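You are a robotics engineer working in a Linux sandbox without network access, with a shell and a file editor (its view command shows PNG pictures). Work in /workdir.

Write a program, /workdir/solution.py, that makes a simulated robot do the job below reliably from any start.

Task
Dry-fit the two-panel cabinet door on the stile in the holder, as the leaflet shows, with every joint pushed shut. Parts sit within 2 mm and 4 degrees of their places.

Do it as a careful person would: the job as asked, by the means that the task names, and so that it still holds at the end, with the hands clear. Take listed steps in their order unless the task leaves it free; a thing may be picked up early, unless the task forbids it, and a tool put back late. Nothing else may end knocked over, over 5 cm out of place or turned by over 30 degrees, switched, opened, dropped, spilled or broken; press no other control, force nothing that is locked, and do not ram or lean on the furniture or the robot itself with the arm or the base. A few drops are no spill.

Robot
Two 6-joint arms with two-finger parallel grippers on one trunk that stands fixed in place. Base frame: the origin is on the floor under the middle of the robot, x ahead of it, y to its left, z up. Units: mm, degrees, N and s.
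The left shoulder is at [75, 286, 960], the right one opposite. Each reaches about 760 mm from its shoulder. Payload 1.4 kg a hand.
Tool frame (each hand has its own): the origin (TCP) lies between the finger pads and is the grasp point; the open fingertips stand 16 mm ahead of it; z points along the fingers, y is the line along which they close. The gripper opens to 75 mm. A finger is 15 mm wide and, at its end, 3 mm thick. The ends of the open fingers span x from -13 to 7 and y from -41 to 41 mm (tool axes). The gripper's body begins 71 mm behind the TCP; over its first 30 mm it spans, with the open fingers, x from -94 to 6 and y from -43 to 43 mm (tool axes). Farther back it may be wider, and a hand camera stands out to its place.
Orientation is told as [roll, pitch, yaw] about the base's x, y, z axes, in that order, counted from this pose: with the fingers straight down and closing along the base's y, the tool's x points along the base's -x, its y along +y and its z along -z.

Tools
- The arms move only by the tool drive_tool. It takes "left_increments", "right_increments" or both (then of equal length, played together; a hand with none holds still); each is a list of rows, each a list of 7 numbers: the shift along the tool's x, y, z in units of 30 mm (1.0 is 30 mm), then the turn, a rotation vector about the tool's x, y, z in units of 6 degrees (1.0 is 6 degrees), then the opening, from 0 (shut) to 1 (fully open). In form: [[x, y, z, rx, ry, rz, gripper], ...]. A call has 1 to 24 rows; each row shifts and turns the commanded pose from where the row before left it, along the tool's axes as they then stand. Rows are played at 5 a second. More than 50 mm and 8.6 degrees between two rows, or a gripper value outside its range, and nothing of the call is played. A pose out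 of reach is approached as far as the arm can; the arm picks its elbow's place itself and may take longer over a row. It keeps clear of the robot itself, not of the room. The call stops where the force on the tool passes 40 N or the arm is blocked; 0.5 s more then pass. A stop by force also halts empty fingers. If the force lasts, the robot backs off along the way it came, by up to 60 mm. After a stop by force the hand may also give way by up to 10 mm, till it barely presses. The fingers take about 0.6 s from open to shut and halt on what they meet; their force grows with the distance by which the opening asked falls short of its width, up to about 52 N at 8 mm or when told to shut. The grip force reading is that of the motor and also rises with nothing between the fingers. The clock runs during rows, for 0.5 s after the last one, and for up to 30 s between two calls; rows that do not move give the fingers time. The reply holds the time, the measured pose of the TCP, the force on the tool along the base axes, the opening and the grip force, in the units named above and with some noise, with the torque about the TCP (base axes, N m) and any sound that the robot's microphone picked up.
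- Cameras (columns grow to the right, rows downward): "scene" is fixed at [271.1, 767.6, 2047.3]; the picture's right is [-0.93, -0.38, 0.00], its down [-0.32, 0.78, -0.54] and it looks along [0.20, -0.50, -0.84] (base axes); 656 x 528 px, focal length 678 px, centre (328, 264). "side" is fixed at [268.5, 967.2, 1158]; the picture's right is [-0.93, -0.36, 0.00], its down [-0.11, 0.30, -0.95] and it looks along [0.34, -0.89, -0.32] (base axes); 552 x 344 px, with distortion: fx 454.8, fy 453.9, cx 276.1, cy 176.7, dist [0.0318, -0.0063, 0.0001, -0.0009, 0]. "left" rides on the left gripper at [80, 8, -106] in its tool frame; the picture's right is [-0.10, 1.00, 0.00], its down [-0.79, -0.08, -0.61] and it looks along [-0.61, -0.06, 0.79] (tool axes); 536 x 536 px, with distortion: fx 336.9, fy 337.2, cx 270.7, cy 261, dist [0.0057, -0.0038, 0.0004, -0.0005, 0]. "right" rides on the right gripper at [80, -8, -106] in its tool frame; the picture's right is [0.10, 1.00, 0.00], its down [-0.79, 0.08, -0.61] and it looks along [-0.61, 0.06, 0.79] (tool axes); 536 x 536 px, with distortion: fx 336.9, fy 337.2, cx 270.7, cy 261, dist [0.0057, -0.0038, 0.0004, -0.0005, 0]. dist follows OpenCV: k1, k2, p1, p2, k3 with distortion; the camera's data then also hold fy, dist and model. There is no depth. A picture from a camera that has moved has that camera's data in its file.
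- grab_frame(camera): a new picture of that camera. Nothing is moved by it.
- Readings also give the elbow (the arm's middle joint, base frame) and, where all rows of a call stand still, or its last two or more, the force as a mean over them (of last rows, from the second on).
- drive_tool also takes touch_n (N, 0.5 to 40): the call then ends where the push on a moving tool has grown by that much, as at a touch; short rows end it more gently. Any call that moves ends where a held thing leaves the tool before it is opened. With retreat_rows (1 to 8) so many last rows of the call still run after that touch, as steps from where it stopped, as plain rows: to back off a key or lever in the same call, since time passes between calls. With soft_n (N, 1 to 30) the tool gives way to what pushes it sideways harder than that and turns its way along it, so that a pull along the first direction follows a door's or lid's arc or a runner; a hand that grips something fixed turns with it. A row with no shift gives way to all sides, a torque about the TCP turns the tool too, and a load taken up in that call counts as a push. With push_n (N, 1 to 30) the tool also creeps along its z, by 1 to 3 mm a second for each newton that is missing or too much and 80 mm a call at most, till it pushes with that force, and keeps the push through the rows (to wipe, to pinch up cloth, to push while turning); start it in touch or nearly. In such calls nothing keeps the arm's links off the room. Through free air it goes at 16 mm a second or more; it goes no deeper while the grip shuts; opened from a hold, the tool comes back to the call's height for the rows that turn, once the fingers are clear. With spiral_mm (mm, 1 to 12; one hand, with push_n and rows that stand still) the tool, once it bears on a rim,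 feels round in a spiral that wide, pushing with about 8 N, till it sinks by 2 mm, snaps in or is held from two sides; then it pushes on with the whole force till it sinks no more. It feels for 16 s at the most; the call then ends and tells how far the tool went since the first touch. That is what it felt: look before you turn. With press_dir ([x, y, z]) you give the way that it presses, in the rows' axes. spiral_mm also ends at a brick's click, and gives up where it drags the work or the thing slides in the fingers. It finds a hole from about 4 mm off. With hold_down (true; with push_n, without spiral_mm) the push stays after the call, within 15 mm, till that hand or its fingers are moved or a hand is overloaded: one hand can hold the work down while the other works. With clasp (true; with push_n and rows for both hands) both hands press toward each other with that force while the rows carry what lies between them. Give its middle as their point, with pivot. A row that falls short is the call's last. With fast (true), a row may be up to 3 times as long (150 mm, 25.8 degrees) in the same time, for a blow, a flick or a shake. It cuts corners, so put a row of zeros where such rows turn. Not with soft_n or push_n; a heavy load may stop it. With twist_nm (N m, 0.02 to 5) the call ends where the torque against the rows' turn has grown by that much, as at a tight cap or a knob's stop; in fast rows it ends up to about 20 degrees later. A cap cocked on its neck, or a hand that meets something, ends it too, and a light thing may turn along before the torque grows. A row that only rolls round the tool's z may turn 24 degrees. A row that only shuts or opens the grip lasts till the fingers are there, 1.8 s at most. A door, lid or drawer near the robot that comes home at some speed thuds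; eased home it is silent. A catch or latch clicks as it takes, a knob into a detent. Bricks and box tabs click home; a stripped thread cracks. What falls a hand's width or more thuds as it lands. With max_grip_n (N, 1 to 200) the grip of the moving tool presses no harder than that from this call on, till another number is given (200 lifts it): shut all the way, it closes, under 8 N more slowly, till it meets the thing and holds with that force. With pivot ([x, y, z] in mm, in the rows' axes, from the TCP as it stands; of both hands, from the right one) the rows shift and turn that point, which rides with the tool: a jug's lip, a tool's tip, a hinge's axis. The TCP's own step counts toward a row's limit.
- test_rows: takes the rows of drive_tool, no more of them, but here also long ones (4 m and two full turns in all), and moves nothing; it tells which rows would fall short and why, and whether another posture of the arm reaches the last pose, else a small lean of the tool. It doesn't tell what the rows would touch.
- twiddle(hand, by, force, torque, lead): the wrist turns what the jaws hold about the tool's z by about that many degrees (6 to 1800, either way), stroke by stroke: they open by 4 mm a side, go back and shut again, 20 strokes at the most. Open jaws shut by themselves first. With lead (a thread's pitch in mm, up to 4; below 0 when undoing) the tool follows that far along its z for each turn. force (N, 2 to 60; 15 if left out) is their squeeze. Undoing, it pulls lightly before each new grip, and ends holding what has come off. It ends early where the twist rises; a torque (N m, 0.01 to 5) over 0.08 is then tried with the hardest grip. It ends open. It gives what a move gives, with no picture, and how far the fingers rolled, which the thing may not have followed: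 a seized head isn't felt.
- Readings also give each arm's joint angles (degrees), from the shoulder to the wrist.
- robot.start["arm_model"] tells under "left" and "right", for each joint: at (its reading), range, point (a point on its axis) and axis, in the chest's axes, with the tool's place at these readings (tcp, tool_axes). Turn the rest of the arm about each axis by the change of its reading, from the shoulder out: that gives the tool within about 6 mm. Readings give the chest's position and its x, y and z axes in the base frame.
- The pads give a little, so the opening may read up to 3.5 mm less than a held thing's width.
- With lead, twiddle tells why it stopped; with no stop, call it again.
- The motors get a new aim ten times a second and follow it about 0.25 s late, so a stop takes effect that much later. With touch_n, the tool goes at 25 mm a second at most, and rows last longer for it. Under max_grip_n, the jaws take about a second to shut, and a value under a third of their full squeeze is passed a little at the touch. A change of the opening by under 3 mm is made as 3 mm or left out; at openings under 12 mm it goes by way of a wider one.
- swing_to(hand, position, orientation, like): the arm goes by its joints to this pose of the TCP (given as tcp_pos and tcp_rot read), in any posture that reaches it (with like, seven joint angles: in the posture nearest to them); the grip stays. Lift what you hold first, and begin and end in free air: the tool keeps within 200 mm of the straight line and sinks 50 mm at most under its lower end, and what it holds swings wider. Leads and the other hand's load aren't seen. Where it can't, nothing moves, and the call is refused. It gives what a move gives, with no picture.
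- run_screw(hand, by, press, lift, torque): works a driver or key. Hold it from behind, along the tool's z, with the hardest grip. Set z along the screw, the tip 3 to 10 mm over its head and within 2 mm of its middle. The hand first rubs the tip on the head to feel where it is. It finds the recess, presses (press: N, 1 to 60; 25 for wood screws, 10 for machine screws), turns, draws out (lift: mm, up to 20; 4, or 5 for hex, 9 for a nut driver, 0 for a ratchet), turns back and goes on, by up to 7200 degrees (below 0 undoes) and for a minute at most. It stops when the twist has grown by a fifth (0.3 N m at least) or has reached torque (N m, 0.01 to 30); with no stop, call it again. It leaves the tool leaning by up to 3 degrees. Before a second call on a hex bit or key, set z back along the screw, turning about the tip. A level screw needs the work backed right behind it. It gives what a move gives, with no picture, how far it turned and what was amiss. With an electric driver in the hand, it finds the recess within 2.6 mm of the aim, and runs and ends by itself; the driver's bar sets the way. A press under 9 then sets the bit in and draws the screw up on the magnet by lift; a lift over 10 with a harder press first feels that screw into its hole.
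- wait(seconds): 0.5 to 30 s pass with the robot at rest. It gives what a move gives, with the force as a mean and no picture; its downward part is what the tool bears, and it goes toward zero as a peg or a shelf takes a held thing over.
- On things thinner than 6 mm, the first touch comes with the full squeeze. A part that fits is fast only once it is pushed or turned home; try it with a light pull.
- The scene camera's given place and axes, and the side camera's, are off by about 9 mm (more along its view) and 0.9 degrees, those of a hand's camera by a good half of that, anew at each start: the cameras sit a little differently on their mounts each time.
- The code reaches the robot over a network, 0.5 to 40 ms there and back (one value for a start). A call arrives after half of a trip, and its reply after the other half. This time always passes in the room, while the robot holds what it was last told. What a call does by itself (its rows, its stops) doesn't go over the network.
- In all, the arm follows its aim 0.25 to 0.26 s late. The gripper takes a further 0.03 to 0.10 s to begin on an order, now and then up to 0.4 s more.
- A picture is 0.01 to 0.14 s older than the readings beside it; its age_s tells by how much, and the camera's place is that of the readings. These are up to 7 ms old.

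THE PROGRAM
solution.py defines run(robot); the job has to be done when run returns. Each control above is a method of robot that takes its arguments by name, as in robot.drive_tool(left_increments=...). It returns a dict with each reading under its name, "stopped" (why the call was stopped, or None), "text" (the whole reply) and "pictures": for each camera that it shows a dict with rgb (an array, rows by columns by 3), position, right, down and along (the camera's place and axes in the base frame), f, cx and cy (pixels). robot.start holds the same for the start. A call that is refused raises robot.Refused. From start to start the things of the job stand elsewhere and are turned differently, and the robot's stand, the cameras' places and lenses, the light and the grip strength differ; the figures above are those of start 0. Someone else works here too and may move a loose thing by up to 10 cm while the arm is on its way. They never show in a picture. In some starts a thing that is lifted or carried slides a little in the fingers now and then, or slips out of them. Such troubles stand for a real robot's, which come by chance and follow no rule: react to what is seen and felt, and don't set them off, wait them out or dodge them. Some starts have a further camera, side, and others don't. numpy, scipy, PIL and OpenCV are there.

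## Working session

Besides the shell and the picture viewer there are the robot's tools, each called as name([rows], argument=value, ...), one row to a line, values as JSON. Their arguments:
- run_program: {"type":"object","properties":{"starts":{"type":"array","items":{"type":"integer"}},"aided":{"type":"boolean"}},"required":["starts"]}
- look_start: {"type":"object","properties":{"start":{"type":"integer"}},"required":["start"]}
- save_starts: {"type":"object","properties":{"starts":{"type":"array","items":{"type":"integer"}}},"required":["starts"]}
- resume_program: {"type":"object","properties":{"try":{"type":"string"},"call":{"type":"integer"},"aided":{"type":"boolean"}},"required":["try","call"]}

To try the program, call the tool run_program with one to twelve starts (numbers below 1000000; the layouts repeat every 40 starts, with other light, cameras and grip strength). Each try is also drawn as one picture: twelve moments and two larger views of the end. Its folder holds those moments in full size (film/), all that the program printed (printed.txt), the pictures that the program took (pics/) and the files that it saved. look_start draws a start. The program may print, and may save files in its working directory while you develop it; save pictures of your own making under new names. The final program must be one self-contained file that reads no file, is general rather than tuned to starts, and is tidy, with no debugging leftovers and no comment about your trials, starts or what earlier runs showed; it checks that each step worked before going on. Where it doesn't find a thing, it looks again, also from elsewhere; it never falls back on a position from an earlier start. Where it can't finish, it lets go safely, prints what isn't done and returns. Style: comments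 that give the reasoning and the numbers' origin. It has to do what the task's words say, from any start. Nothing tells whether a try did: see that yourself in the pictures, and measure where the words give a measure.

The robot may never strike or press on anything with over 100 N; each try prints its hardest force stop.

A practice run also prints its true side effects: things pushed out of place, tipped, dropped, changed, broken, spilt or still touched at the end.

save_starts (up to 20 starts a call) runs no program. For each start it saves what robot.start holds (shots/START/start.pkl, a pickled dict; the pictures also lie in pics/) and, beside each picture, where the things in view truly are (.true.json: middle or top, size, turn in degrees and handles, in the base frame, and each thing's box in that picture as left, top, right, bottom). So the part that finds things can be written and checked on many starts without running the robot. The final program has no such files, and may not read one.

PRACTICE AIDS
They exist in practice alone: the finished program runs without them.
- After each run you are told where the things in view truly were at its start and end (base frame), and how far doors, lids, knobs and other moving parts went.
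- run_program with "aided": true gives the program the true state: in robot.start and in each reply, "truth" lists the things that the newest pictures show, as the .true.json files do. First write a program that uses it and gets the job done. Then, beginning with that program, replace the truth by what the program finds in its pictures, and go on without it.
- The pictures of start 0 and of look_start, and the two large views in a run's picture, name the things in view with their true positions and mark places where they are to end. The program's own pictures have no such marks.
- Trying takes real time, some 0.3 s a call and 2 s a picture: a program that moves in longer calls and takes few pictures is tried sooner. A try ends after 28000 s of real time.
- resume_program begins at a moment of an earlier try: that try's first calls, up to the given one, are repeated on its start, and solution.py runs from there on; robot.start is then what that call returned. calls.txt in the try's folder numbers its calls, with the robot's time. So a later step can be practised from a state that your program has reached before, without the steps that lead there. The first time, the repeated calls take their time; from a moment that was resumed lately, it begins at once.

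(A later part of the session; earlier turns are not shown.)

```bash
cd /workdir && cat src/f_parts.py src/h_plan.py
```

```text
# ---------------------------------------------------------------------------
# The parts: how they can be gripped, and where they go
# ---------------------------------------------------------------------------

HALF_TURNS = [pose(R) for R in (EYE, rz(180), rx(180), ry(180))]
TWIST = HALF_TURNS[3]                   # takes the groove of a stile or end rail to its other side


def grips(closing, points, approaches, beyond, cost=0.0):
    """Tool poses that close along a part's axis, with the tips `beyond` mm past a point."""
    return [(pose(np.column_stack([np.cross(y, z), y, z]), p + (beyond - 16) * z), closing, cost)
            for p in np.array(points, float) for z in approaches
            for y in (EYE[closing], -EYE[closing])]


def fan(middle, axis, angles):
    return turn(axis, np.array(angles)) @ middle


class Kind:
    """`flips` leave the part the same; the grasps are given once and repeated for every flip."""

    def __init__(self, shape, weight, flips, grasps, lift=32):
        self.shape, self.weight, self.flips = shape, weight, np.array(flips)
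        self.lift, self.lopsided = lift, len(flips) < 4
        radius = shape.half[1]
        x, z = grid(*[np.linspace(radius - h, h - radius, int(np.ceil(h / 9)) + 1)
                      for h in shape.half[::2]])
        self.balls, self.radii = np.column_stack([x, 0 * x, z]), np.full(len(x), radius)
        rows = {tuple((flip @ T).round(1).ravel() + 0.0): (flip @ T, 2 * shape.half[axis], cost)
                for flip in HALF_TURNS for T, axis, cost in grasps}
        T, width, cost = map(np.array, zip(*rows.values()))
        palm = hand_centres(T, width)[:, ~FINGER_BALLS]
        free = box_gaps(palm, HAND_BALLS[~FINGER_BALLS, 3], np.eye(4), shape.half).min(1) > 5
        self.grasps = Grasps(T[free], width[free], cost[free], self.way_out(T[free]))

    def way_out(self, grasps):
        """How far a hand has to draw back from a grasp till even shut fingers are 12 mm clear."""
        steps = np.arange(24, 130, 6)
        fingers = hand_centres(grasps[..., None, :, :] @ shift(z=-steps), 0)[..., FINGER_BALLS, :]
        gaps = box_gaps(fingers, HAND_BALLS[FINGER_BALLS, 3], np.eye(4), self.shape.half).min(-1)
        return steps[(gaps > 12).argmax(-1)]

    def flip_between(self, a, b, within):
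        """The flip that turns pose a into pose b, to within so many degrees, or None."""
        return next((flip for flip in self.flips if norm(log6(inv(a @ flip) @ b)[3:]) < within), None)


class Grasps:
    def __init__(self, T, width, cost, back):
        self.T, self.width, self.cost, self.back = T, width, cost, back
        self.approach = np.maximum(back, 42)    # from this far back the part is looked at

    def __getitem__(self, index):
        return Grasps(self.T[index], self.width[index], self.cost[index], self.back[index])


def rail_grasps():
    """Across the width the fingers cross the grooves; along them they could slip in."""
    return (grips(0, [(0, 0, z) for z in (0, 22, 44)], fan(Y, 0, range(-60, 61, 15)), 5)
            + grips(1, [(0, 0, z) for z in (0, 25, 50)], fan(-Z, 1, range(0, 151, 30)), 3, 0.1))


# Weights are those of pine, beech and plywood of these sizes.
TENON_KIND = Kind(TENON, 0.04, HALF_TURNS,
                  grips(0, [(0, 0, 10.5)], fan(-Z, 0, (0, 20, 35, 45, 52, 60, 70, 80, 90)), 6.5)
                  + grips(0, [(0, 0, 10.5)], fan(-Z, 0, (60, 75, 90, 105, 120)), 1.0, 1.0)
                  + grips(1, [(0, 0, 10.5)], fan(-Z, 1, (0, 25, 50, 75)), 4.5, 0.2))
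NARROW_KIND = Kind(NARROW_RAIL, 0.5, HALF_TURNS[::2], rail_grasps())
WIDE_KIND = Kind(WIDE_RAIL, 0.6, HALF_TURNS, rail_grasps())
STILE_KIND = Kind(STILE, 1.5, HALF_TURNS[:2], [
    grasp for x in (0, 32, 60) for grasp in
    grips(1, [(x, 0, 8)], fan(-Z, 1, range(-60, 61, 15)), 2, x / 150)
    + (grips(2, [(x, 0, 0)], fan(Y, 2, range(-60, 61, 15)), 5, x / 150) if x else [])],
    45)
PANEL_KIND = Kind(PANEL, 0.6, HALF_TURNS,
                  grips(1, [(x, 0, 60) for x in (0, 24, 48)], fan(-Z, 1, range(-60, 61, 20)), 3)
                  + grips(1, [(x, 0, z) for x in (48.5, 25) for z in (0, 30, 58)],
                          fan(-X, 1, (-60, -40, -20, -8, 0, 8, 20, 40, 60)), 3), 40)


class Part(Body):
    shape = property(lambda self: self.kind.shape)      # a closer look may change a rail's kind

    def __init__(self, name, kind, T=np.eye(4), carrier=None):
        self.name, self.kind, self.T, self.carrier, self.examined = name, kind, T, carrier, False
        self.jammed = False             # in its seat, so that it has to come out again
        self.home = carrier and (carrier, inv(carrier.T) @ T)       # its place in its tray


def kit():
    """All that is to be found on the bench, in groups that move as one."""
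    def tray(name, shape, part, kind, places):
        body = Body(name, shape, shift(z=TABLE + shape.half[2]))
        return [body] + [Part(part, kind, shift(x, y, TABLE + z), body) for x, y, z in places]

    return [[Body("leaflet", LEAFLET, shift(z=TABLE))],
            tray("stand", STAND, "panel", PANEL_KIND, [(0, -28, 78), (0, 28, 78)]),
            tray("block", BLOCK, "tenon", TENON_KIND, zip(*grid((-32.5, 32.5), (-50, 0, 50), [25]))),
            *([Part(name, kind)] for name, kind in [("stile", STILE_KIND), ("rail", NARROW_KIND)] * 2
              + [("rail", WIDE_KIND)])]


def upward(T):
    """The pose, turned over about its x axis if need be so that its z axis points up."""
    return T if T[2, 2] > 0 else T @ HALF_TURNS[2]


class Seat:
    """A part's place on its base. It goes in straight down, and meets its mates `entry` mm above.

    Each of its `ways` is an angle by which the part may lean toward the robot (where the arm
    does not reach otherwise), a height at which the hand lets go, and the cost of that. `joints`
    are the places along it where it is a push fit, and `pushes` the forces that the grip passes
    on. A part for a long, blunt slot comes in tilted by `wedge` degrees, one edge first. The seat
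    sways with its `rails`, which can lean by 7 degrees and swivel by 4 on their tenons.
    """

    def __init__(self, name, kind, base, offset, entry, ways, joints=(), pushes=(), wedge=0,
                 rails=()):
        self.name, self.kind, self.base, self.offset = name, kind, base, offset
        self.entry, self.ways, self.joints = entry, ways, joints
        self.pushes, self.wedge, self.rails = pushes, wedge, rails
        self.part = None

    @property
    def upright(self):
        return (self.base.part if isinstance(self.base, Seat) else self.base).T @ self.offset

    @property
    def T(self):
        if not self.rails:
            return self.upright
        ideal, actual, weights = [], [], np.tile((5, 5, 1), len(self.rails))
        for rail in self.rails:
            groove = 19 * np.sign((inv(rail.offset) @ self.offset)[0, 3]) * (self.kind is PANEL_KIND)
            points = np.array([(-6, 0, 65), (6, 0, 65), (0, 0, -65)]) + groove * X
            ideal += [*apply(rail.upright, points)]
            actual += [*apply(rail.part.T, points) - rail.gaps(rail.part.T) * Z]
        a, b = (np.average(points, 0, weights) for points in (ideal, actual))
        R = Rotation.align_vectors(actual - b, ideal - a, weights)[0].as_matrix()
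        return pose(R, b - R @ a) @ self.upright

    def flip(self, part):
        """How a part that is at least started into this seat is turned in it, or else None."""
        misses, play = self.misses(part.T), (9 if self.wedge else 4, 4)
        if part.kind is self.kind and not part.jammed and (np.abs(misses[:, :2]) < play).all() and (
                -4 < misses[:, 2].max() < self.entry - 1):
            return self.kind.flip_between(self.T, part.T, 12)

    def snap(self, T):
        """The pose nearest to T that the seat allows: only height and a little tilt are free."""
        place, half = self.T, self.kind.shape.half
        if self.gaps(T).max() < 0.5:
            return place
        # The play is about half a millimetre at the mouth; a long part tilts by its joints' gaps.
        off = log6(inv(place) @ T)
        loose = 0.6 / max(self.entry - abs(off[2]), 8) / DEG
        tilt = np.clip(off[3:5], -loose, loose)
        tilt[1] = off[4] if half[0] > 50 else tilt[1]
        foot = Z * (8 - half[2]) * np.sign(place[2, 2])
        return place @ shift(z=off[2]) @ about(foot, rx(tilt[0]) @ ry(tilt[1]))

    def gaps(self, T):
        """How far each joint stands open; of a loose fit, how far each end stands proud."""
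        ends = self.kind.shape.half[0] * np.array([-1, 1])
        return np.interp(self.joints or ends, ends, self.misses(T)[:, 2])

    def misses(self, T):
        """How far each end of the lower edge of a part at T is off: along, across and up."""
        half = self.kind.shape.half
        off = inv(upward(self.T)) @ T
        ends = np.array([(s * half[0], 0, -half[2]) for s in (-1, 1)])
        return apply(off, ends * np.sign(np.diag(off)[:3])) - ends


def seats(holder):
    """The leaflet's six steps. A tenon goes in by half its length; the grooves are 8.6 mm deep."""
    def tenons(name, z, rails):
        return [Seat(f"{name} {place} tenon", TENON_KIND, stile, shift(x, 0, z), 19.5,
                     [(0, 0, 0), (0, 6, 0.8)], [0], (14, 22), rails=rails[i:i + 1])
                for i, (place, x) in enumerate(places)]

    places = list(zip(("left", "middle", "right"), MORTISES))
    # The slot's 0.8 mm of play take a stile that leans by less than 16 degrees; else it topples.
    stile = Seat("lower stile", STILE_KIND, holder, np.eye(4), 30, pushes=(4, 4, 5), wedge=8,
                 ways=[(0, 0, 0)] + [(sign * lean, hold, 0.3 + (lean / 10) ** 2) for sign in (1, -1)
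                                     for lean, hold in ((4, 21), (8, 23), (11, 24))])
    rails = [Seat(f"{place} rail", NARROW_KIND if x else WIDE_KIND, stile,
                  pose(rz(180 * (x > 0)), (x, 0, 87.5)), 19.5, [(0, 0, 0)], [0], (16, 26, 34))
             for place, x in places]
    # Once in its grooves a panel slides on by its own weight. A leaning one would bind in them, so
    # where the arm reaches no other way, it is only set into their mouth and stood up from there.
    ways = ([(0, hold, hold / 150) for hold in (20, 50, 80, 100)]
            + [(lean, 133, 1.0 + lean / 20) for lean in (0, 3, 6, 10, 14, 18, 23, 28)])
    panels = [Seat(f"{place} panel", PANEL_KIND, stile, shift(x, 0, 86), 138.6, ways, rails=rails[i:i + 2])
              for i, (place, x) in enumerate(zip(("left", "right"), BAYS))]
    # The panel farther to the side goes first, as the hand's camera then hangs into the other bay.
    panels.sort(key=lambda seat: -abs(apply(holder.T, seat.offset[:3, 3])[1]))
    top = Seat("upper stile", STILE_KIND, stile, pose(rx(180), (0, 0, 175)), 19.5,
               [(0, 0, 0), (0, 9, 0.2), (0, 14, 0.5), (0, 17, 0.9)], MORTISES, (16,), rails=rails)
    return [stile, *tenons("lower", 22.5, []), *rails, *panels, *tenons("upper", 152.5, rails), top]


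# ---------------------------------------------------------------------------
# Planning: which hand grips a part how, and whether it has to change hands on its way
# ---------------------------------------------------------------------------

HANDOVER = 1.0                          # costs are counted in hand-overs


def cramp(gap, leeway, fine=False):
    """What it costs to work close to things, or close to the arm's limits."""
    return np.where((gap > 0.5) & (leeway > 1), 0.7 * np.clip(1 - gap / 8, 0, 1)
                    + (1.8 if fine else 0.6) * np.clip(1 - leeway / 35, 0, 1) ** 2, np.inf)


def strain(arm, poses, opening, things):
    """What it costs the arm to take up each of a few poses in turn, for a stack of such choices."""
    q, leeway = arm.solve(poses)
    leeway, gap = leeway.min(0), np.zeros(leeway.shape[1:])
    gap[leeway > 1] = body_gap(arm.balls(q[:, leeway > 1], opening), ARM_RADII, things).min(0)
    return cramp(gap, leeway)


class Approach:
    """How a hand comes to a part, with the jaws `spare` mm wider than that.

    Where it does not reach otherwise it leans toward the robot, or is turned about the vertical
    by a `slant`; the part is then brought into line by being gripped and lifted.
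    """

    def __init__(self, lean=0, slant=0, spare=20):
        self.lean, self.slant, self.spare = lean, slant, spare
        self.cost = (lean / 25) ** 2 + abs(slant) / 8 + (slant / 20) ** 2 + max(20 - spare, 0) / 10

    def opening(self, width):
        return np.minimum(width + self.spare, OPEN)

    def pose(self, arm, part, grasp):
        """Where the jaws shut; a fingertip that would dig into the bench is raised."""
        T = part.T @ grasp.T
        across = unit(T[..., :3, 1] * (1, 1, 0))
        outward = np.sign((across * (T[..., :3, 3] - (60, 300 * arm.side, 0))).sum(-1, keepdims=True))
        T = tipped(tipped(T, np.cross(across * outward, Z), self.lean), Z, self.slant)
        lowest = tip_height(T) - np.abs(T[..., 2, 1]) * (self.opening(grasp.width) / 2 + 3.2)
        return shift(z=np.maximum(TABLE + 1.5 - lowest, 0) * bool(self.lean)) @ T


def tip_height(T):
    """Of the lower corner of a fingertip, midway between the jaws."""
    return apply(T, np.array([(-6, 0, 16), (5, 0, 16)]))[..., 2].min(-1)


IN_LINE = [Approach()]
LEANING = [Approach(lean, 0, 20 + lean / 2) for lean in (10, 20, 30, 40)]
SKEWED = [Approach(lean, slant, spare + abs(slant) / 2) for lean, spare in ((7, 10), (13, 11), (13, 16), (30, 35))
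          for slant in (0, -8, 8, -16, 16, -25, 25)]


def pick_options(cell, arm, part):
    """The cost of each grasp for taking the part from where it rests, and the approach it needs."""
    grasps, top = part.kind.grasps, apply(part.T, part.shape.vertices)[:, 2].max()
    best, approaches = np.full(len(grasps.T), np.inf), np.full(len(grasps.T), None)
    for approach in IN_LINE + (LEANING + SKEWED) * (part.kind is STILE_KIND):
        if approach.cost > best.min() + 2:
            continue
        T = approach.pose(arm, part, grasps)
        q, leeway = arm.solve(np.array([T, T @ shift(z=-grasps.approach / 2),
                                        T @ shift(z=-grasps.approach), shift(z=part.kind.lift) @ T]))
        leeway, cost = leeway.min(0), grasps.cost + approach.cost
        overlap = top - tip_height(T) - np.abs(T[:, 2, 1]) * grasps.width / 2       # of the upper pad
        i = np.flatnonzero((leeway > 1) & (cost < best) & (overlap > 4))
        balls = arm.balls(q[:3, i], approach.opening(grasps.width[i]))
        cost = cost[i] + cramp(body_gap(balls, ARM_RADII, cell.obstacles()).min(0), leeway[i])
        approaches[i[cost < best[i]]] = approach
        best[i] = np.minimum(best[i], cost)
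    return best, approaches


def pick_cost(cell, part):
    return min(pick_options(cell, arm, part)[0].min() for arm in cell.arms)


class Fitting:
    """One way to put a part into its seat: turned by a flip, and leaning to the robot or from it."""

    def __init__(self, seat, flip, lean, hold):
        self.seat, self.flip, self.lean, self.hold = seat, flip, abs(lean), hold
        self.toward = X if lean < 0 else -X     # where it leans
        self.tilt = max(self.lean, seat.wedge)  # as it arrives

    def tool(self, grasp, height, tilt, beyond=0.0):
        """The tool's pose with the part above its seat, tilted about its foot.

        The foot is the edge that is then lowest; it is `beyond` mm off its side of the seat.
        """
        seat, half = self.seat, self.seat.kind.shape.half
        # Deep in its seat, the part takes the rails along.
        T = seat.upright if seat.rails and height < seat.entry - 8 else seat.T
        axis, up = T[:3, 0] * np.sign(T[1, 0]) * self.toward[0], upward(T)[:3, 2]
        away = np.cross(up, axis)
        T = pose(EYE, up * height + away * beyond) @ T
        return tipped(T @ self.flip @ grasp, axis, tilt, T[:3, 3] - up * half[2] - away * half[1])


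def seat_options(cell, arm, part, seat, grasps):
    """The cost of each grasp for fitting the part, and the way that it would be fitted."""
    best, ways = np.full(len(grasps.T), np.inf), np.full(len(grasps.T), None)
    things = cell.obstacles(part)
    for (lean, hold, extra), flip in itertools.product(seat.ways, part.kind.flips):
        way = Fitting(seat, flip, lean, hold)
        cost = grasps.cost + extra
        i = np.flatnonzero(cost < best)
        G = grasps.T[i]
        last = way.tool(G, hold, way.lean)
        back = grasps.back[i] * (part.shape is not PANEL)       # a panel drops out of the way
        q, leeway = arm.solve(np.array([last, last @ shift(z=-back), way.tool(G, seat.entry - 2, way.lean),
                                        way.tool(G, seat.entry + 10, way.tilt)]))
        leeway = leeway.min(0) - 3
        i, q, leeway = i[leeway > 1], q[:, leeway > 1], leeway[leeway > 1]
        gap = body_gap(arm.balls(q, grasps.width[i] + 6), ARM_RADII, things).min(0)
        cost = cost[i] + cramp(gap, leeway, True) + bool(seat.joints) * arm.give(q[0]) / 25
        ways[i[cost < best[i]]] = way
        best[i] = np.minimum(best[i], cost)
    return best, ways


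class Meetings:
    """Random poses of a part in the air over the bench, where both hands may reach it."""

    def __init__(self, cell, part):
        self.cell, self.part, count = cell, part, 700
        x = max(cell.holder.T[0, 3] - 150, 390)
        self.T = pose(Rotation.random(count, random_state=cell.rng).as_matrix(),
                      cell.rng.uniform((x - 30, -70, 860), (x + 40, 70, 1080), (count, 3)))

    def reached(self, arm, grasps):
        return arm.solve(self.T @ grasps.T[:, None])[1] > 20

    def costs(self, giver, given, taken):
        """For every pair of a grasp of the giver and one of the other hand."""
        chances = self.reached(giver, given) @ self.reached(giver.other, taken).T.astype(float)
        cost = np.full(chances.shape, np.inf)
        holding = hand_centres(given.T, given.width + 6)
        taking = hand_centres(taken.T, taken.width + 14)
        for i, row in enumerate(chances):
            j = np.flatnonzero(row > 1)
            gap = ball_gap(holding[i], HAND_BALLS[:, 3], taking[j], HAND_BALLS[:, 3])
            cost[i, j] = np.where(gap > 4, HANDOVER + 1 / row[j] + np.clip(1 - gap / 16, 0, 1),
                                  np.inf)
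        return cost

    def best(self, giver, given, taken):
        """The part's pose at which one pair of grasps has the most room, or None."""
        taker, kind, things = giver.other, self.part.kind, self.cell.obstacles(self.part)
        (a, a_leeway), (b, b_leeway) = (
            arm.solve(self.T @ G.T @ shift(z=np.linspace(0, -G.approach, 3))[:, None])
            for arm, G in ((giver, given), (taker, taken)))
        leeway = np.minimum(a_leeway, b_leeway).min(0)
        i = np.flatnonzero(leeway > 8)
        a, b = giver.balls(a[:, i], given.width + 8), taker.balls(b[:, i], taken.width + 14)
        part, arms = apply(self.T[i], kind.balls), slice(len(HAND_BALLS), None)
        room = np.minimum.reduce([
            body_gap(a, ARM_RADII, things).min(0), body_gap(b, ARM_RADII, things).min(0),
            body_gap(part, kind.radii, things),
            *(ball_gap(p[0][:, arms], ARM_RADII[arms], q[0], ARM_RADII) for p, q in ((a, b), (b, a))),
            *(ball_gap(p[0][:, arms], ARM_RADII[arms], part, kind.radii) for p in (a, b))])
        hands = np.minimum(ball_gap(a[0], ARM_RADII, b, ARM_RADII),
                           ball_gap(a, ARM_RADII, b[0], ARM_RADII)).min(0)
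        cost = self.T[i, 2, 3] / 200 - np.minimum(room, 45) / 30 - np.minimum(leeway[i], 50) / 50
        cost[(room < 18) | (hands < 2)] = np.inf
        return self.T[i[cost.argmin()]] if np.isfinite(cost).any() else None


def cheapest(cost, count):
    index = np.argsort(cost)[:count]
    return index[np.isfinite(cost[index])]


class Plan:
    """The cheapest chain of grasps from where a part is into its seat; only its start is kept.

    `arm` has the part by `grasp`, or takes it so after an `approach`. It then fits it in the `way`
    given, or else passes it on at the pose `meeting` to the other hand's grasp `taken`.
    """

    def __init__(self, cell, part, seat):
        self.part, grasps, self.cost = part, part.kind.grasps[:], np.inf
        # What has failed is not just repeated: each setback makes the choice more random.
        grasps.cost = grasps.cost + cell.rng.uniform(0, 0.2 * min(cell.setbacks, 6), len(grasps.cost))
        self.way = self.meeting = None
        ends = {arm: seat_options(cell, arm, part, seat, grasps) for arm in cell.arms}
        holder = cell.hand_with(part)
        if holder:
            held = Grasps(holder.grasp[None], np.array([holder.width]),
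                          np.array([0.5 * max(holder.failures - 1, 0)]), part.kind.way_out(holder.grasp[None]))
            starts = {holder: (held, np.zeros(1), [None])}
        else:
            starts = {arm: (grasps, *pick_options(cell, arm, part)) for arm in cell.arms}
        for arm, (first, cost, approaches) in starts.items():
            end, ways = seat_options(cell, arm, part, seat, first) if holder else ends[arm]
            i = np.argmin(cost + end)
            if cost[i] + end[i] < self.cost:
                self.cost, self.way = cost[i] + end[i], ways[i]
                self.arm, self.grasp, self.approach = arm, first[i], approaches[i]
        meetings = Meetings(cell, part)
        for twice, (arm, (first, cost, approaches)) in itertools.product((0, 1), starts.items()):
            end = ends[arm if twice else arm.other][0]
            if cost.min() + end.min() + (1 + twice) * HANDOVER >= self.cost:
                continue
            i, k = cheapest(cost, 12 if twice else 36), cheapest(end, 16 if twice else 48)
            if twice:
                j = np.arange(len(grasps.T))
                back = meetings.costs(arm, grasps[k], grasps).T + end[k]
            else:
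                j, back = k, end[k, None]
            there = cost[i, None] + meetings.costs(arm, first[i], grasps[j]) + grasps.cost[j]
            for _ in range(25):
                total = there + back.min(1)
                a, b = np.unravel_index(total.argmin(), total.shape)
                c = back[b].argmin()
                if total[a, b] >= self.cost:
                    break
                if twice and meetings.best(arm.other, grasps[j[b]], grasps[k[c]]) is None:
                    back[b, c] = np.inf
                elif (meeting := meetings.best(arm, first[i[a]], grasps[j[b]])) is None:
                    there[a, b] = np.inf
                else:
                    self.cost, self.way, self.meeting = total[a, b], None, meeting
                    self.arm, self.grasp, self.approach = arm, first[i[a]], approaches[i[a]]
                    self.taken = grasps[j[b]]
```

```bash
cd /workdir && cat src/g_cell.py
```

```text
# ---------------------------------------------------------------------------
# The work cell: what is known of the things, looking at them, and getting past them
# ---------------------------------------------------------------------------

SOFT = 0.5                              # less support than this: not seen where it was expected
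GOOD = 0.68                             # with more support, no better place is looked for
ASKEW = 2.5                             # a rail that leans by more degrees has to be set upright
MIDDLE = np.array([575.0, 0])           # of where a holder can be that both arms reach
# Where an arm waits: beside its shoulder or, if it would there hide the bench, farther back.
PARKS = np.array([(-85, 0, 88, 80, 90, 0), (-140, 40, 50, 80, 90, 0)], float)


def tipped(T, axis, angle, centre=None):
    """Tool poses turned about an axis through their pinch, or through another centre."""
    R = exp6(np.concatenate([0 * axis * angle, axis * angle], -1))[..., :3, :3]
    centre = apply(T, PINCH) if centre is None else centre
    return pose(R, centre - (R @ centre[..., None])[..., 0]) @ T


def squared(grasp):
    """The nearest grasp at which both pads lie flat on the part."""
    closing = grasp[:3, 1]
    axis = EYE[np.abs(closing).argmax()] * np.sign(closing[np.abs(closing).argmax()])
    grasp = tipped(grasp, unit(np.cross(closing, axis)), angle_between(closing, axis))
    return shift(*-axis * (axis @ grasp[:3, 3])) @ grasp


@functools.lru_cache(maxsize=8)
def zones(x, y, tall):
    """The room that the arms keep out of, for a holder at x and y."""
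    # The robot's own trunk, other people's benches on both sides, odds and ends along the back.
    boxes = [((-150, -460, 0), (160, 460, 850)), ((x + 300, y - 650, 0), (x + 900, y + 650, 1500))] + [
        ((x - 300, y + side * 650, 0), (x + 500, y + side * 1400, 930)) for side in (-1, 1)]
    if tall:    # the leaflet stands behind the holder; the panels' stand may be nearer
        boxes += [((x + near, y - 650, 0), (x + 300, y + 650, top)) for near, top in ((40, 1010), (-100, 890))]
    return [Body("zone", block_shape(2 * half), shift(*middle))
            for middle, half in (bounds(corners(*box)) for box in boxes)]


class Cell:
    def __init__(self, robot):
        self.robot, self.bodies = robot, []
        self.left, self.right = self.arms = [Arm(robot, name) for name in ("left", "right")]
        self.left.other, self.right.other = self.right, self.left
        self.rng = np.random.default_rng(1)
        self.holder, self.door = None, []       # door: the parts that are in their seats
        self.seats = []
        self.scene = None                       # the scene camera's pose, once known
        self.setbacks = 0                       # at the present step
        self.missing = kit()                    # groups of bodies whose place is not known
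        self.mirages = []                       # names and places of finds that may have been false
        self.displaced = {}                     # where things stood that have to be put back
        eye = np.array(robot.start["pictures"]["scene"]["position"], float)
        sights = unit(np.column_stack(grid(range(350, 801, 50), range(-550, 551, 50), [TABLE])) - eye)
        for arm in self.arms:
            balls = arm.balls(PARKS[0]) - eye
            hidden = (norm(balls) ** 2 - (sights @ balls.T) ** 2 < (ARM_RADII + 10) ** 2).any(1)
            arm.parked = PARKS[int(hidden.mean() > 0.02)]

    @property
    def centre(self):
        return self.holder.T[:2, 3] if self.holder else MIDDLE

    @property
    def fixed(self):
        return [self.holder, *self.door] if self.holder else []

    def group(self, body):
        """A body by itself, or a tray followed by all that stands in it."""
        tray = body.carrier or body
        return [tray] + [other for other in self.bodies if other.carrier is tray]

    def leaders(self):
        return [body for body in self.bodies if not body.carrier and body not in self.fixed]

    def lose(self, body):
        group = self.group(body)
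        group[0].examined = False
        for bodies in (self.bodies, self.door):
            bodies[:] = [other for other in bodies if other not in group]
        self.missing.append(group)

    def open_seats(self):
        return [seat for seat in self.seats if seat.part not in self.door]

    def seat(self, seat, part, flip):
        """From now on the part counts as a piece of the door, with the axes of its seat."""
        seat.part, part.T, part.examined = part, seat.snap(part.T @ inv(flip)), True
        self.door.append(part)

    def hand_with(self, part):
        return next((arm for arm in self.arms if arm.held is part), None)

    # -- looking

    def picture(self, camera):
        view = View(self.robot.grab_frame(camera=camera)["pictures"][camera])
        view.screens = [arm.screen() for arm in self.arms]
        if camera == "scene":
            view.screens += TRUNK + self.left.link_screens() + self.right.link_screens()
        return view

    def view(self, arm):
        view = self.picture(arm.name)
        view.T = arm.tool() @ arm.mount
        return view

    def look(self, arms, freedoms=(), reach=12, views=None, least=SOFT, widths=(1,)):
        """Fits the hand cameras, and what the freedoms set free, to new pictures.

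        While the fit is not good, the vital freedoms are widened by the next of the `widths`.
        Nothing is changed unless their bodies were found, or are out of sight.
        """
        views = views or [self.view(arm) for arm in arms]
        freed = [body for freedom in freedoms for body in freedom.members]
        vital, trials = [freedom.members for freedom in freedoms if freedom.vital], []
        for width in widths:
            cameras = [Freedom([view] + [arm.held] * bool(arm.held), view.T, arm.camera_doubt())
                       for arm, view in zip(arms, views)]
            widened = [Freedom(f.members, f.frame, f.spread * (width if f.vital else 1)) for f in freedoms]
            fit = Fit(views, list(dict.fromkeys(self.fixed + freed)), self.bodies, widened + cameras,
                      reach * width ** 0.8)
            worst = min([fit.support()[0] * (fit.support()[1] > 8)] + [
                share for share, length in map(fit.support, vital) if length > 5])
            trials.append((fit.evidence(None) - 5 * np.log(width), worst, fit, fit.x, cameras))
            fit.place(0 * fit.x)
            if worst > GOOD:
                break
        _, worst, fit, x, cameras = max(trials, key=lambda trial: (trial[1] > least, trial[0]))
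        fit.found = worst > least
        if not fit.found:
            return fit
        fit.place(x)
        for arm, view, camera in zip(arms, views, cameras):
            share, length = fit.support(self.fixed, view)
            if share > 0.6 and length > 60:
                arm.learn(view.T, fit.covariance(camera))
            arm.fix(view.T)
        for arm in self.arms:
            if arm.held:
                arm.grasp = inv(arm.held.T) @ arm.tool() if arm.held in freed else arm.grasp
        return fit

    def locate(self, arms, freedoms, reach=12, least=SOFT):
        """A look that has to succeed."""
        fit = self.look(arms, freedoms, reach, None, least, (1, 2, 4))
        if not fit.found:
            raise Setback(f"the {freedoms[0].members[0].name} is not where it should be")
        return fit.views

    def resting(self, body, mm):
        """A loose thing can slide on the bench; so can a tray, with all that stands in it."""
        group = self.group(body)
        return Freedom(group, pose(EYE, group[0].T[:3, 3]), [mm, mm, 0.4, 0.3, 0.3, mm / 3])

    def loose(self, body, mm):
        """As above; besides, a part in a tray has 1.5 mm of play, and leans by up to 6 degrees."""
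        return [self.resting(body, mm)] + [
            Freedom([part], part.T @ shift(z=8 - part.shape.half[2]),
                    [1, 0.4, 0.3, min(mm / 2, 4), 0.3, 0.3], vital=part is body)
            for part in self.group(body)[1:] if part is body or part.shape is PANEL]

    def lean(self, rail):
        return log6(inv(self.door[0].T) @ rail.part.T @ inv(rail.offset))[3]

    def rocking(self):
        """The freedoms of the door so far, once the play in it is set back to its middle.

        It has about 1 mm along the holder. The rails right themselves, unless the panels' weight
        keeps them leaning.
        """
        seated = [seat for seat in self.seats if seat.part in self.door]
        rails = [seat for seat in seated if seat.part.name == "rail"]
        offsets = [inv(seat.T) @ seat.snap(seat.part.T) for seat in seated]
        offsets[0] = offsets[0] @ shift(np.clip((inv(self.holder.T) @ self.door[0].T)[0, 3], -1.2, 1.2))
        leans = {rail: self.lean(rail) for rail in rails if abs(self.lean(rail)) > ASKEW}
        for seat, offset in zip(seated, offsets):
            seat.part.T = seat.T @ offset
            if seat in leans:
                seat.part.T = self.door[0].T @ about(22.5 * Z, rx(leans[seat])) @ seat.offset
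        freedoms = [Freedom(list(self.door), self.holder.T @ shift(z=-22.5),
                            [0.6, 0.25, 0.3, 0.4, 0.1, 0.08], vital=False)]
        groups = [[seat.part for seat in seated if seat is rail or seat.rails == [rail]]
                  for rail in rails] + [[seat.part] for seat in seated if len(seat.rails) > 1]
        for group in groups:
            foot = self.door[0].T @ shift((inv(self.door[0].T) @ group[0].T)[0, 3], 0, 22.5)
            freedoms.append(Freedom(group, foot, [0.5, 0.3, 0, 1.0, 0, 35 / group[0].shape.half[0]],
                                    vital=False))
        if groups:
            freedoms.append(Freedom(sum(groups, []), self.door[0].T @ shift(z=22.5), [0, 0, 0, 2, 0, 0]))
        return freedoms

    @staticmethod
    def in_jaws(arm, mm=2.5, degrees=5.0):
        """A gripped part can slide along the pads and turn about the line of closing."""
        arm.grasp = squared(arm.grasp)
        arm.carry()
        return Freedom([arm.held], arm.tool() @ shift(*PINCH), [mm, 0.4, mm, 0.8, degrees, 0.8])

    # -- getting about

    def obstacles(self, *but):
        """While something tall is missing, all the room that it might take up is kept out of."""
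        tall = any(body.shape is LEAFLET or body.shape is PANEL and body.carrier
                   for group in self.missing for body in group)
        return [body for body in self.bodies if body not in but] + zones(*self.centre, tall)

    def gaps(self, arm, q, opening=None, but=()):
        """How far the arm, and what it holds, stays clear of all else in these postures."""
        balls, other = arm.balls(q, opening), arm.other.balls()
        things = self.obstacles(arm.held, *but)
        gap = np.minimum(body_gap(balls, ARM_RADII, things),
                         ball_gap(balls, ARM_RADII, other, ARM_RADII))
        if arm.held:
            kind = arm.held.kind
            part = apply(arm.tool(q) @ inv(arm.grasp), kind.balls)
            own = slice(len(HAND_BALLS), None)
            gap = np.minimum.reduce([
                gap, body_gap(part, kind.radii, things), ball_gap(part, kind.radii, other, ARM_RADII),
                ball_gap(part, kind.radii, balls[..., own, :], ARM_RADII[own])])
        return gap

    def route(self, arm, goal):
        """The shortest clear way over a few likely stops; its legs are only checked when needed."""
        ends = np.array([arm.q, goal])
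        tools, end_gaps = arm.tool(ends), self.gaps(arm, ends)

        def clear(q):
            # The soft arm strays by about 10 mm on the way; near the ends less room must do.
            away = norm(arm.tool(q)[:, None, :3, 3] - tools[:, :3, 3])
            needed = np.minimum((end_gaps - 2 + 0.25 * away).min(1), 20 if arm.sightings else 45)
            return self.gaps(arm, q) > needed

        stops = [shift(back, 0, up) @ tools @ shift(z=out) for back, up, out in
                 ((0, 50, 0), (0, 0, -60), (-40, 110, 0), (-90, 60, 0), (-90, 190, 0))]
        stops, leeway = arm.solve(np.vstack(stops))
        stops = stops[leeway > 2]
        for count in (0, 60, 200):
            share = self.rng.uniform(size=(count, 6))
            extra = ends[0] + share * (ends[1] - ends[0]) + self.rng.normal(size=(count, 6)) * 22
            nodes = np.clip(np.vstack([stops, extra - (0, 15, 0, 0, 0, 0)]), LOW + 4, HIGH - 4)
            nodes[:, 2] = np.maximum(nodes[:, 2], 22)
            nodes = np.vstack([ends, nodes[clear(nodes)]]) if len(nodes) else ends
            length = norm((nodes[:, None] - nodes) * (8, 8, 6, 4, 3, 2)) + 30
            checked = set()
            for _ in range(150):
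                total, before = dijkstra(length, indices=1, return_predecessors=True)
                if np.isinf(total[0]):
                    break
                way = [0]
                while way[-1] != 1:
                    way.append(before[way[-1]])
                for a, b in set(zip(way, way[1:])) - checked:
                    leg = np.linspace(nodes[a], nodes[b], int(length[a, b] / 18) + 2)[1:-1]
                    if not clear(leg).all():
                        length[a, b] = length[b, a] = np.inf
                        break
                    checked.add((a, b))
                else:
                    return list(nodes[way[1:]])
        raise NoWay(f"the {arm.name} arm finds no clear way")

    def travel(self, arm, T):
        arm.local = np.eye(4)
        arm.carry()
        goal, leeway = arm.solve(T)
        if leeway < -3:
            raise NoWay(f"the {arm.name} arm does not reach")
        arm.through(self.route(arm, np.clip(goal, LOW, HIGH)), 24 if arm.held else 32, free=True)

    def shut(self, arm):
        """Shuts an empty hand, where nothing can get between its fingers."""
        if self.gaps(arm, arm.q, 0) < 4:
            self.park(arm)
        arm.jaws(0)
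        if arm.width > 4:
            arm.jaws(arm.width + 16)
            raise Setback(f"something is between the {arm.name} fingers")

    def park(self, arm):
        if norm(arm.q - arm.parked) > 12:
            arm.local = np.eye(4)
            self.travel(arm, arm.tool(arm.parked))

    def watch(self, arm, points, avoid=(), across=(), fresh=(), dips=(8, 22, 36, 50, 65),
              ranges=(190, 260, 340)):
        """Takes the arm's camera to where it sees the points, off the other arm's postures `avoid`.

        A line of sight at right angles to the ways `across` is preferred, and a posture unlike the
        postures `fresh`.
        """
        middle = points.mean(0)
        heading, dip, spin, far = grid(range(-100, 101, 20), dips, range(-90, 91, 45), ranges)
        # The fingers fill the picture's lower half, so the points go 16 degrees above its middle.
        sight = rz(heading) @ ry(dip)
        upside_down = np.array([[0, 0, 1], [1, 0, 0], [0, 1, 0]])
        cameras = pose(sight @ upside_down @ rz(spin) @ rx(-16),
                       middle - far[:, None] * sight[..., 0])
        q, leeway = arm.solve(cameras @ inv(arm.mount))
        cost = far / 200 + np.abs(spin) / 400 + norm(q - arm.q) / 400
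        for way in across:
            cost += 1.5 * np.abs(sight[..., 0] @ way)
        for posture in fresh:
            cost += 3 * np.exp(-(norm(q - posture) / 60) ** 2)
        index = np.flatnonzero(leeway > 10)
        index = index[self.gaps(arm, q[index]) > (22 if arm.sightings else 55)]
        other, screens = arm.other, [arm.other.screen()]
        walls = [body for body in self.fixed if not overlaps(points, [body])]
        for posture in avoid:
            index = index[ball_gap(arm.balls(q[index]), ARM_RADII, *other.laden(posture, OPEN)) > 30]
            screens = [Body("hand", screens[0].shape, other.tool(posture))]
        local = apply(inv(cameras), points)
        slope = local[..., :2] / np.maximum(local[..., 2:], 1)
        seen = (np.abs(slope) < 0.72).all(2) & (slope[..., 1] < -0.05)
        index = index[np.argsort((cost - 5 * seen.mean(1))[index])][:120]
        for i in index:
            seen[i] &= first_hit(cameras[i, :3, 3], points, screens + walls) > 1
        for i in index[np.argsort((cost - 5 * seen.mean(1))[index])][:15:3]:
            with contextlib.suppress(NoWay):
                return self.travel(arm, cameras[i] @ inv(arm.mount))
        raise NoWay(f"the {arm.name} arm finds no place to look from")

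    def attend(self, arm, poses, points, swaying=False):
        """Brings the arm to the first of its poses, with the other hand watching from the side.

        Where something `swaying` has to be met, what counts most is to see across the door.
        """
        # The robot also keeps the aims of a hard push clear of the other arm.
        q, _ = arm.solve(np.array(poses))
        pushing = q[-1] + arm.lead(q[-1], -Z * min(35, LONGEST_LEAD / arm.give(q[-1])))
        sight = (poses[0] @ arm.mount)[:3, 2]
        watch = functools.partial(self.watch, arm.other, points, [pushing, (pushing + q[-1]) / 2, *q],
                                  [2 * X, sight / 2] if swaying else [sight])
        try:
            watch()
            self.travel(arm, poses[0])
        except NoWay as e:
            say('NOWAY', e)
            with contextlib.suppress(NoWay):
                self.park(arm.other)
            self.travel(arm, poses[0])
            with contextlib.suppress(NoWay):
                watch()

    # -- the cameras on the hands

    def find_fingers(self, arm):
        """Locates the camera on its mount from the fingertips, seen dark against the wall."""
        for pitch, heading in ((78, -10), (88, -35), (70, 10), (95, 0)):
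            self.travel(arm, pose(rz(heading * arm.side) @ ry(-pitch) @ DOWN,
                                  (450, 300 * arm.side, 1120)))
            mounts = []
            for opening in (45, OPEN):
                arm.jaws(opening)
                mounts.append(mount_from_tips(self.picture(arm.name), arm.side, opening))
            if np.abs(log6(inv(mounts[0]) @ mounts[1])).max() < 1.5:
                arm.mount, arm.mounted = mounts[1], True
                return
        raise Setback(f"the {arm.name} camera does not show its fingertips")


def mount_from_tips(view, side, width):
    """The camera's pose in the tool's frame that puts both fingertips where the picture has them."""
    view.T = nominal = camera_mount(side)
    tips = np.array([(FINGERTIP + width / 2 * Y) * (1, sign, 1) for sign in (-1, 1)])
    seen = []
    for tip in tips:
        # A window round the tip, enlarged five times and turned so that the tip points up.
        at, beside = view.project(np.array([tip, tip + Y]))
        right = unit(beside - at)
        up = np.array([right[1], -right[0]])
        v, u = np.mgrid[-45:45:0.2, -45:45:0.2]
        where = (at + u[..., None] * right - v[..., None] * up).astype(np.float32)
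        grey = cv2.remap(view.channels[..., 0], where, None, cv2.INTER_CUBIC)
        dark = grey < (np.percentile(grey, 3) + np.percentile(grey, 60)) / 2
        top = np.argmax(dark.any(1))
        seen.append(where[top, int(np.flatnonzero(dark[top:top + 7].any(0)).mean()) if dark.any()
                          else 0])

    def misses(x):
        view.T = nominal @ exp6([*x[:3], 0, 0, x[3]])
        return np.append((view.project(tips) - seen).ravel(), x[3] / 5)

    misses(least_squares(misses, np.zeros(4)).x)
    return view.T
```

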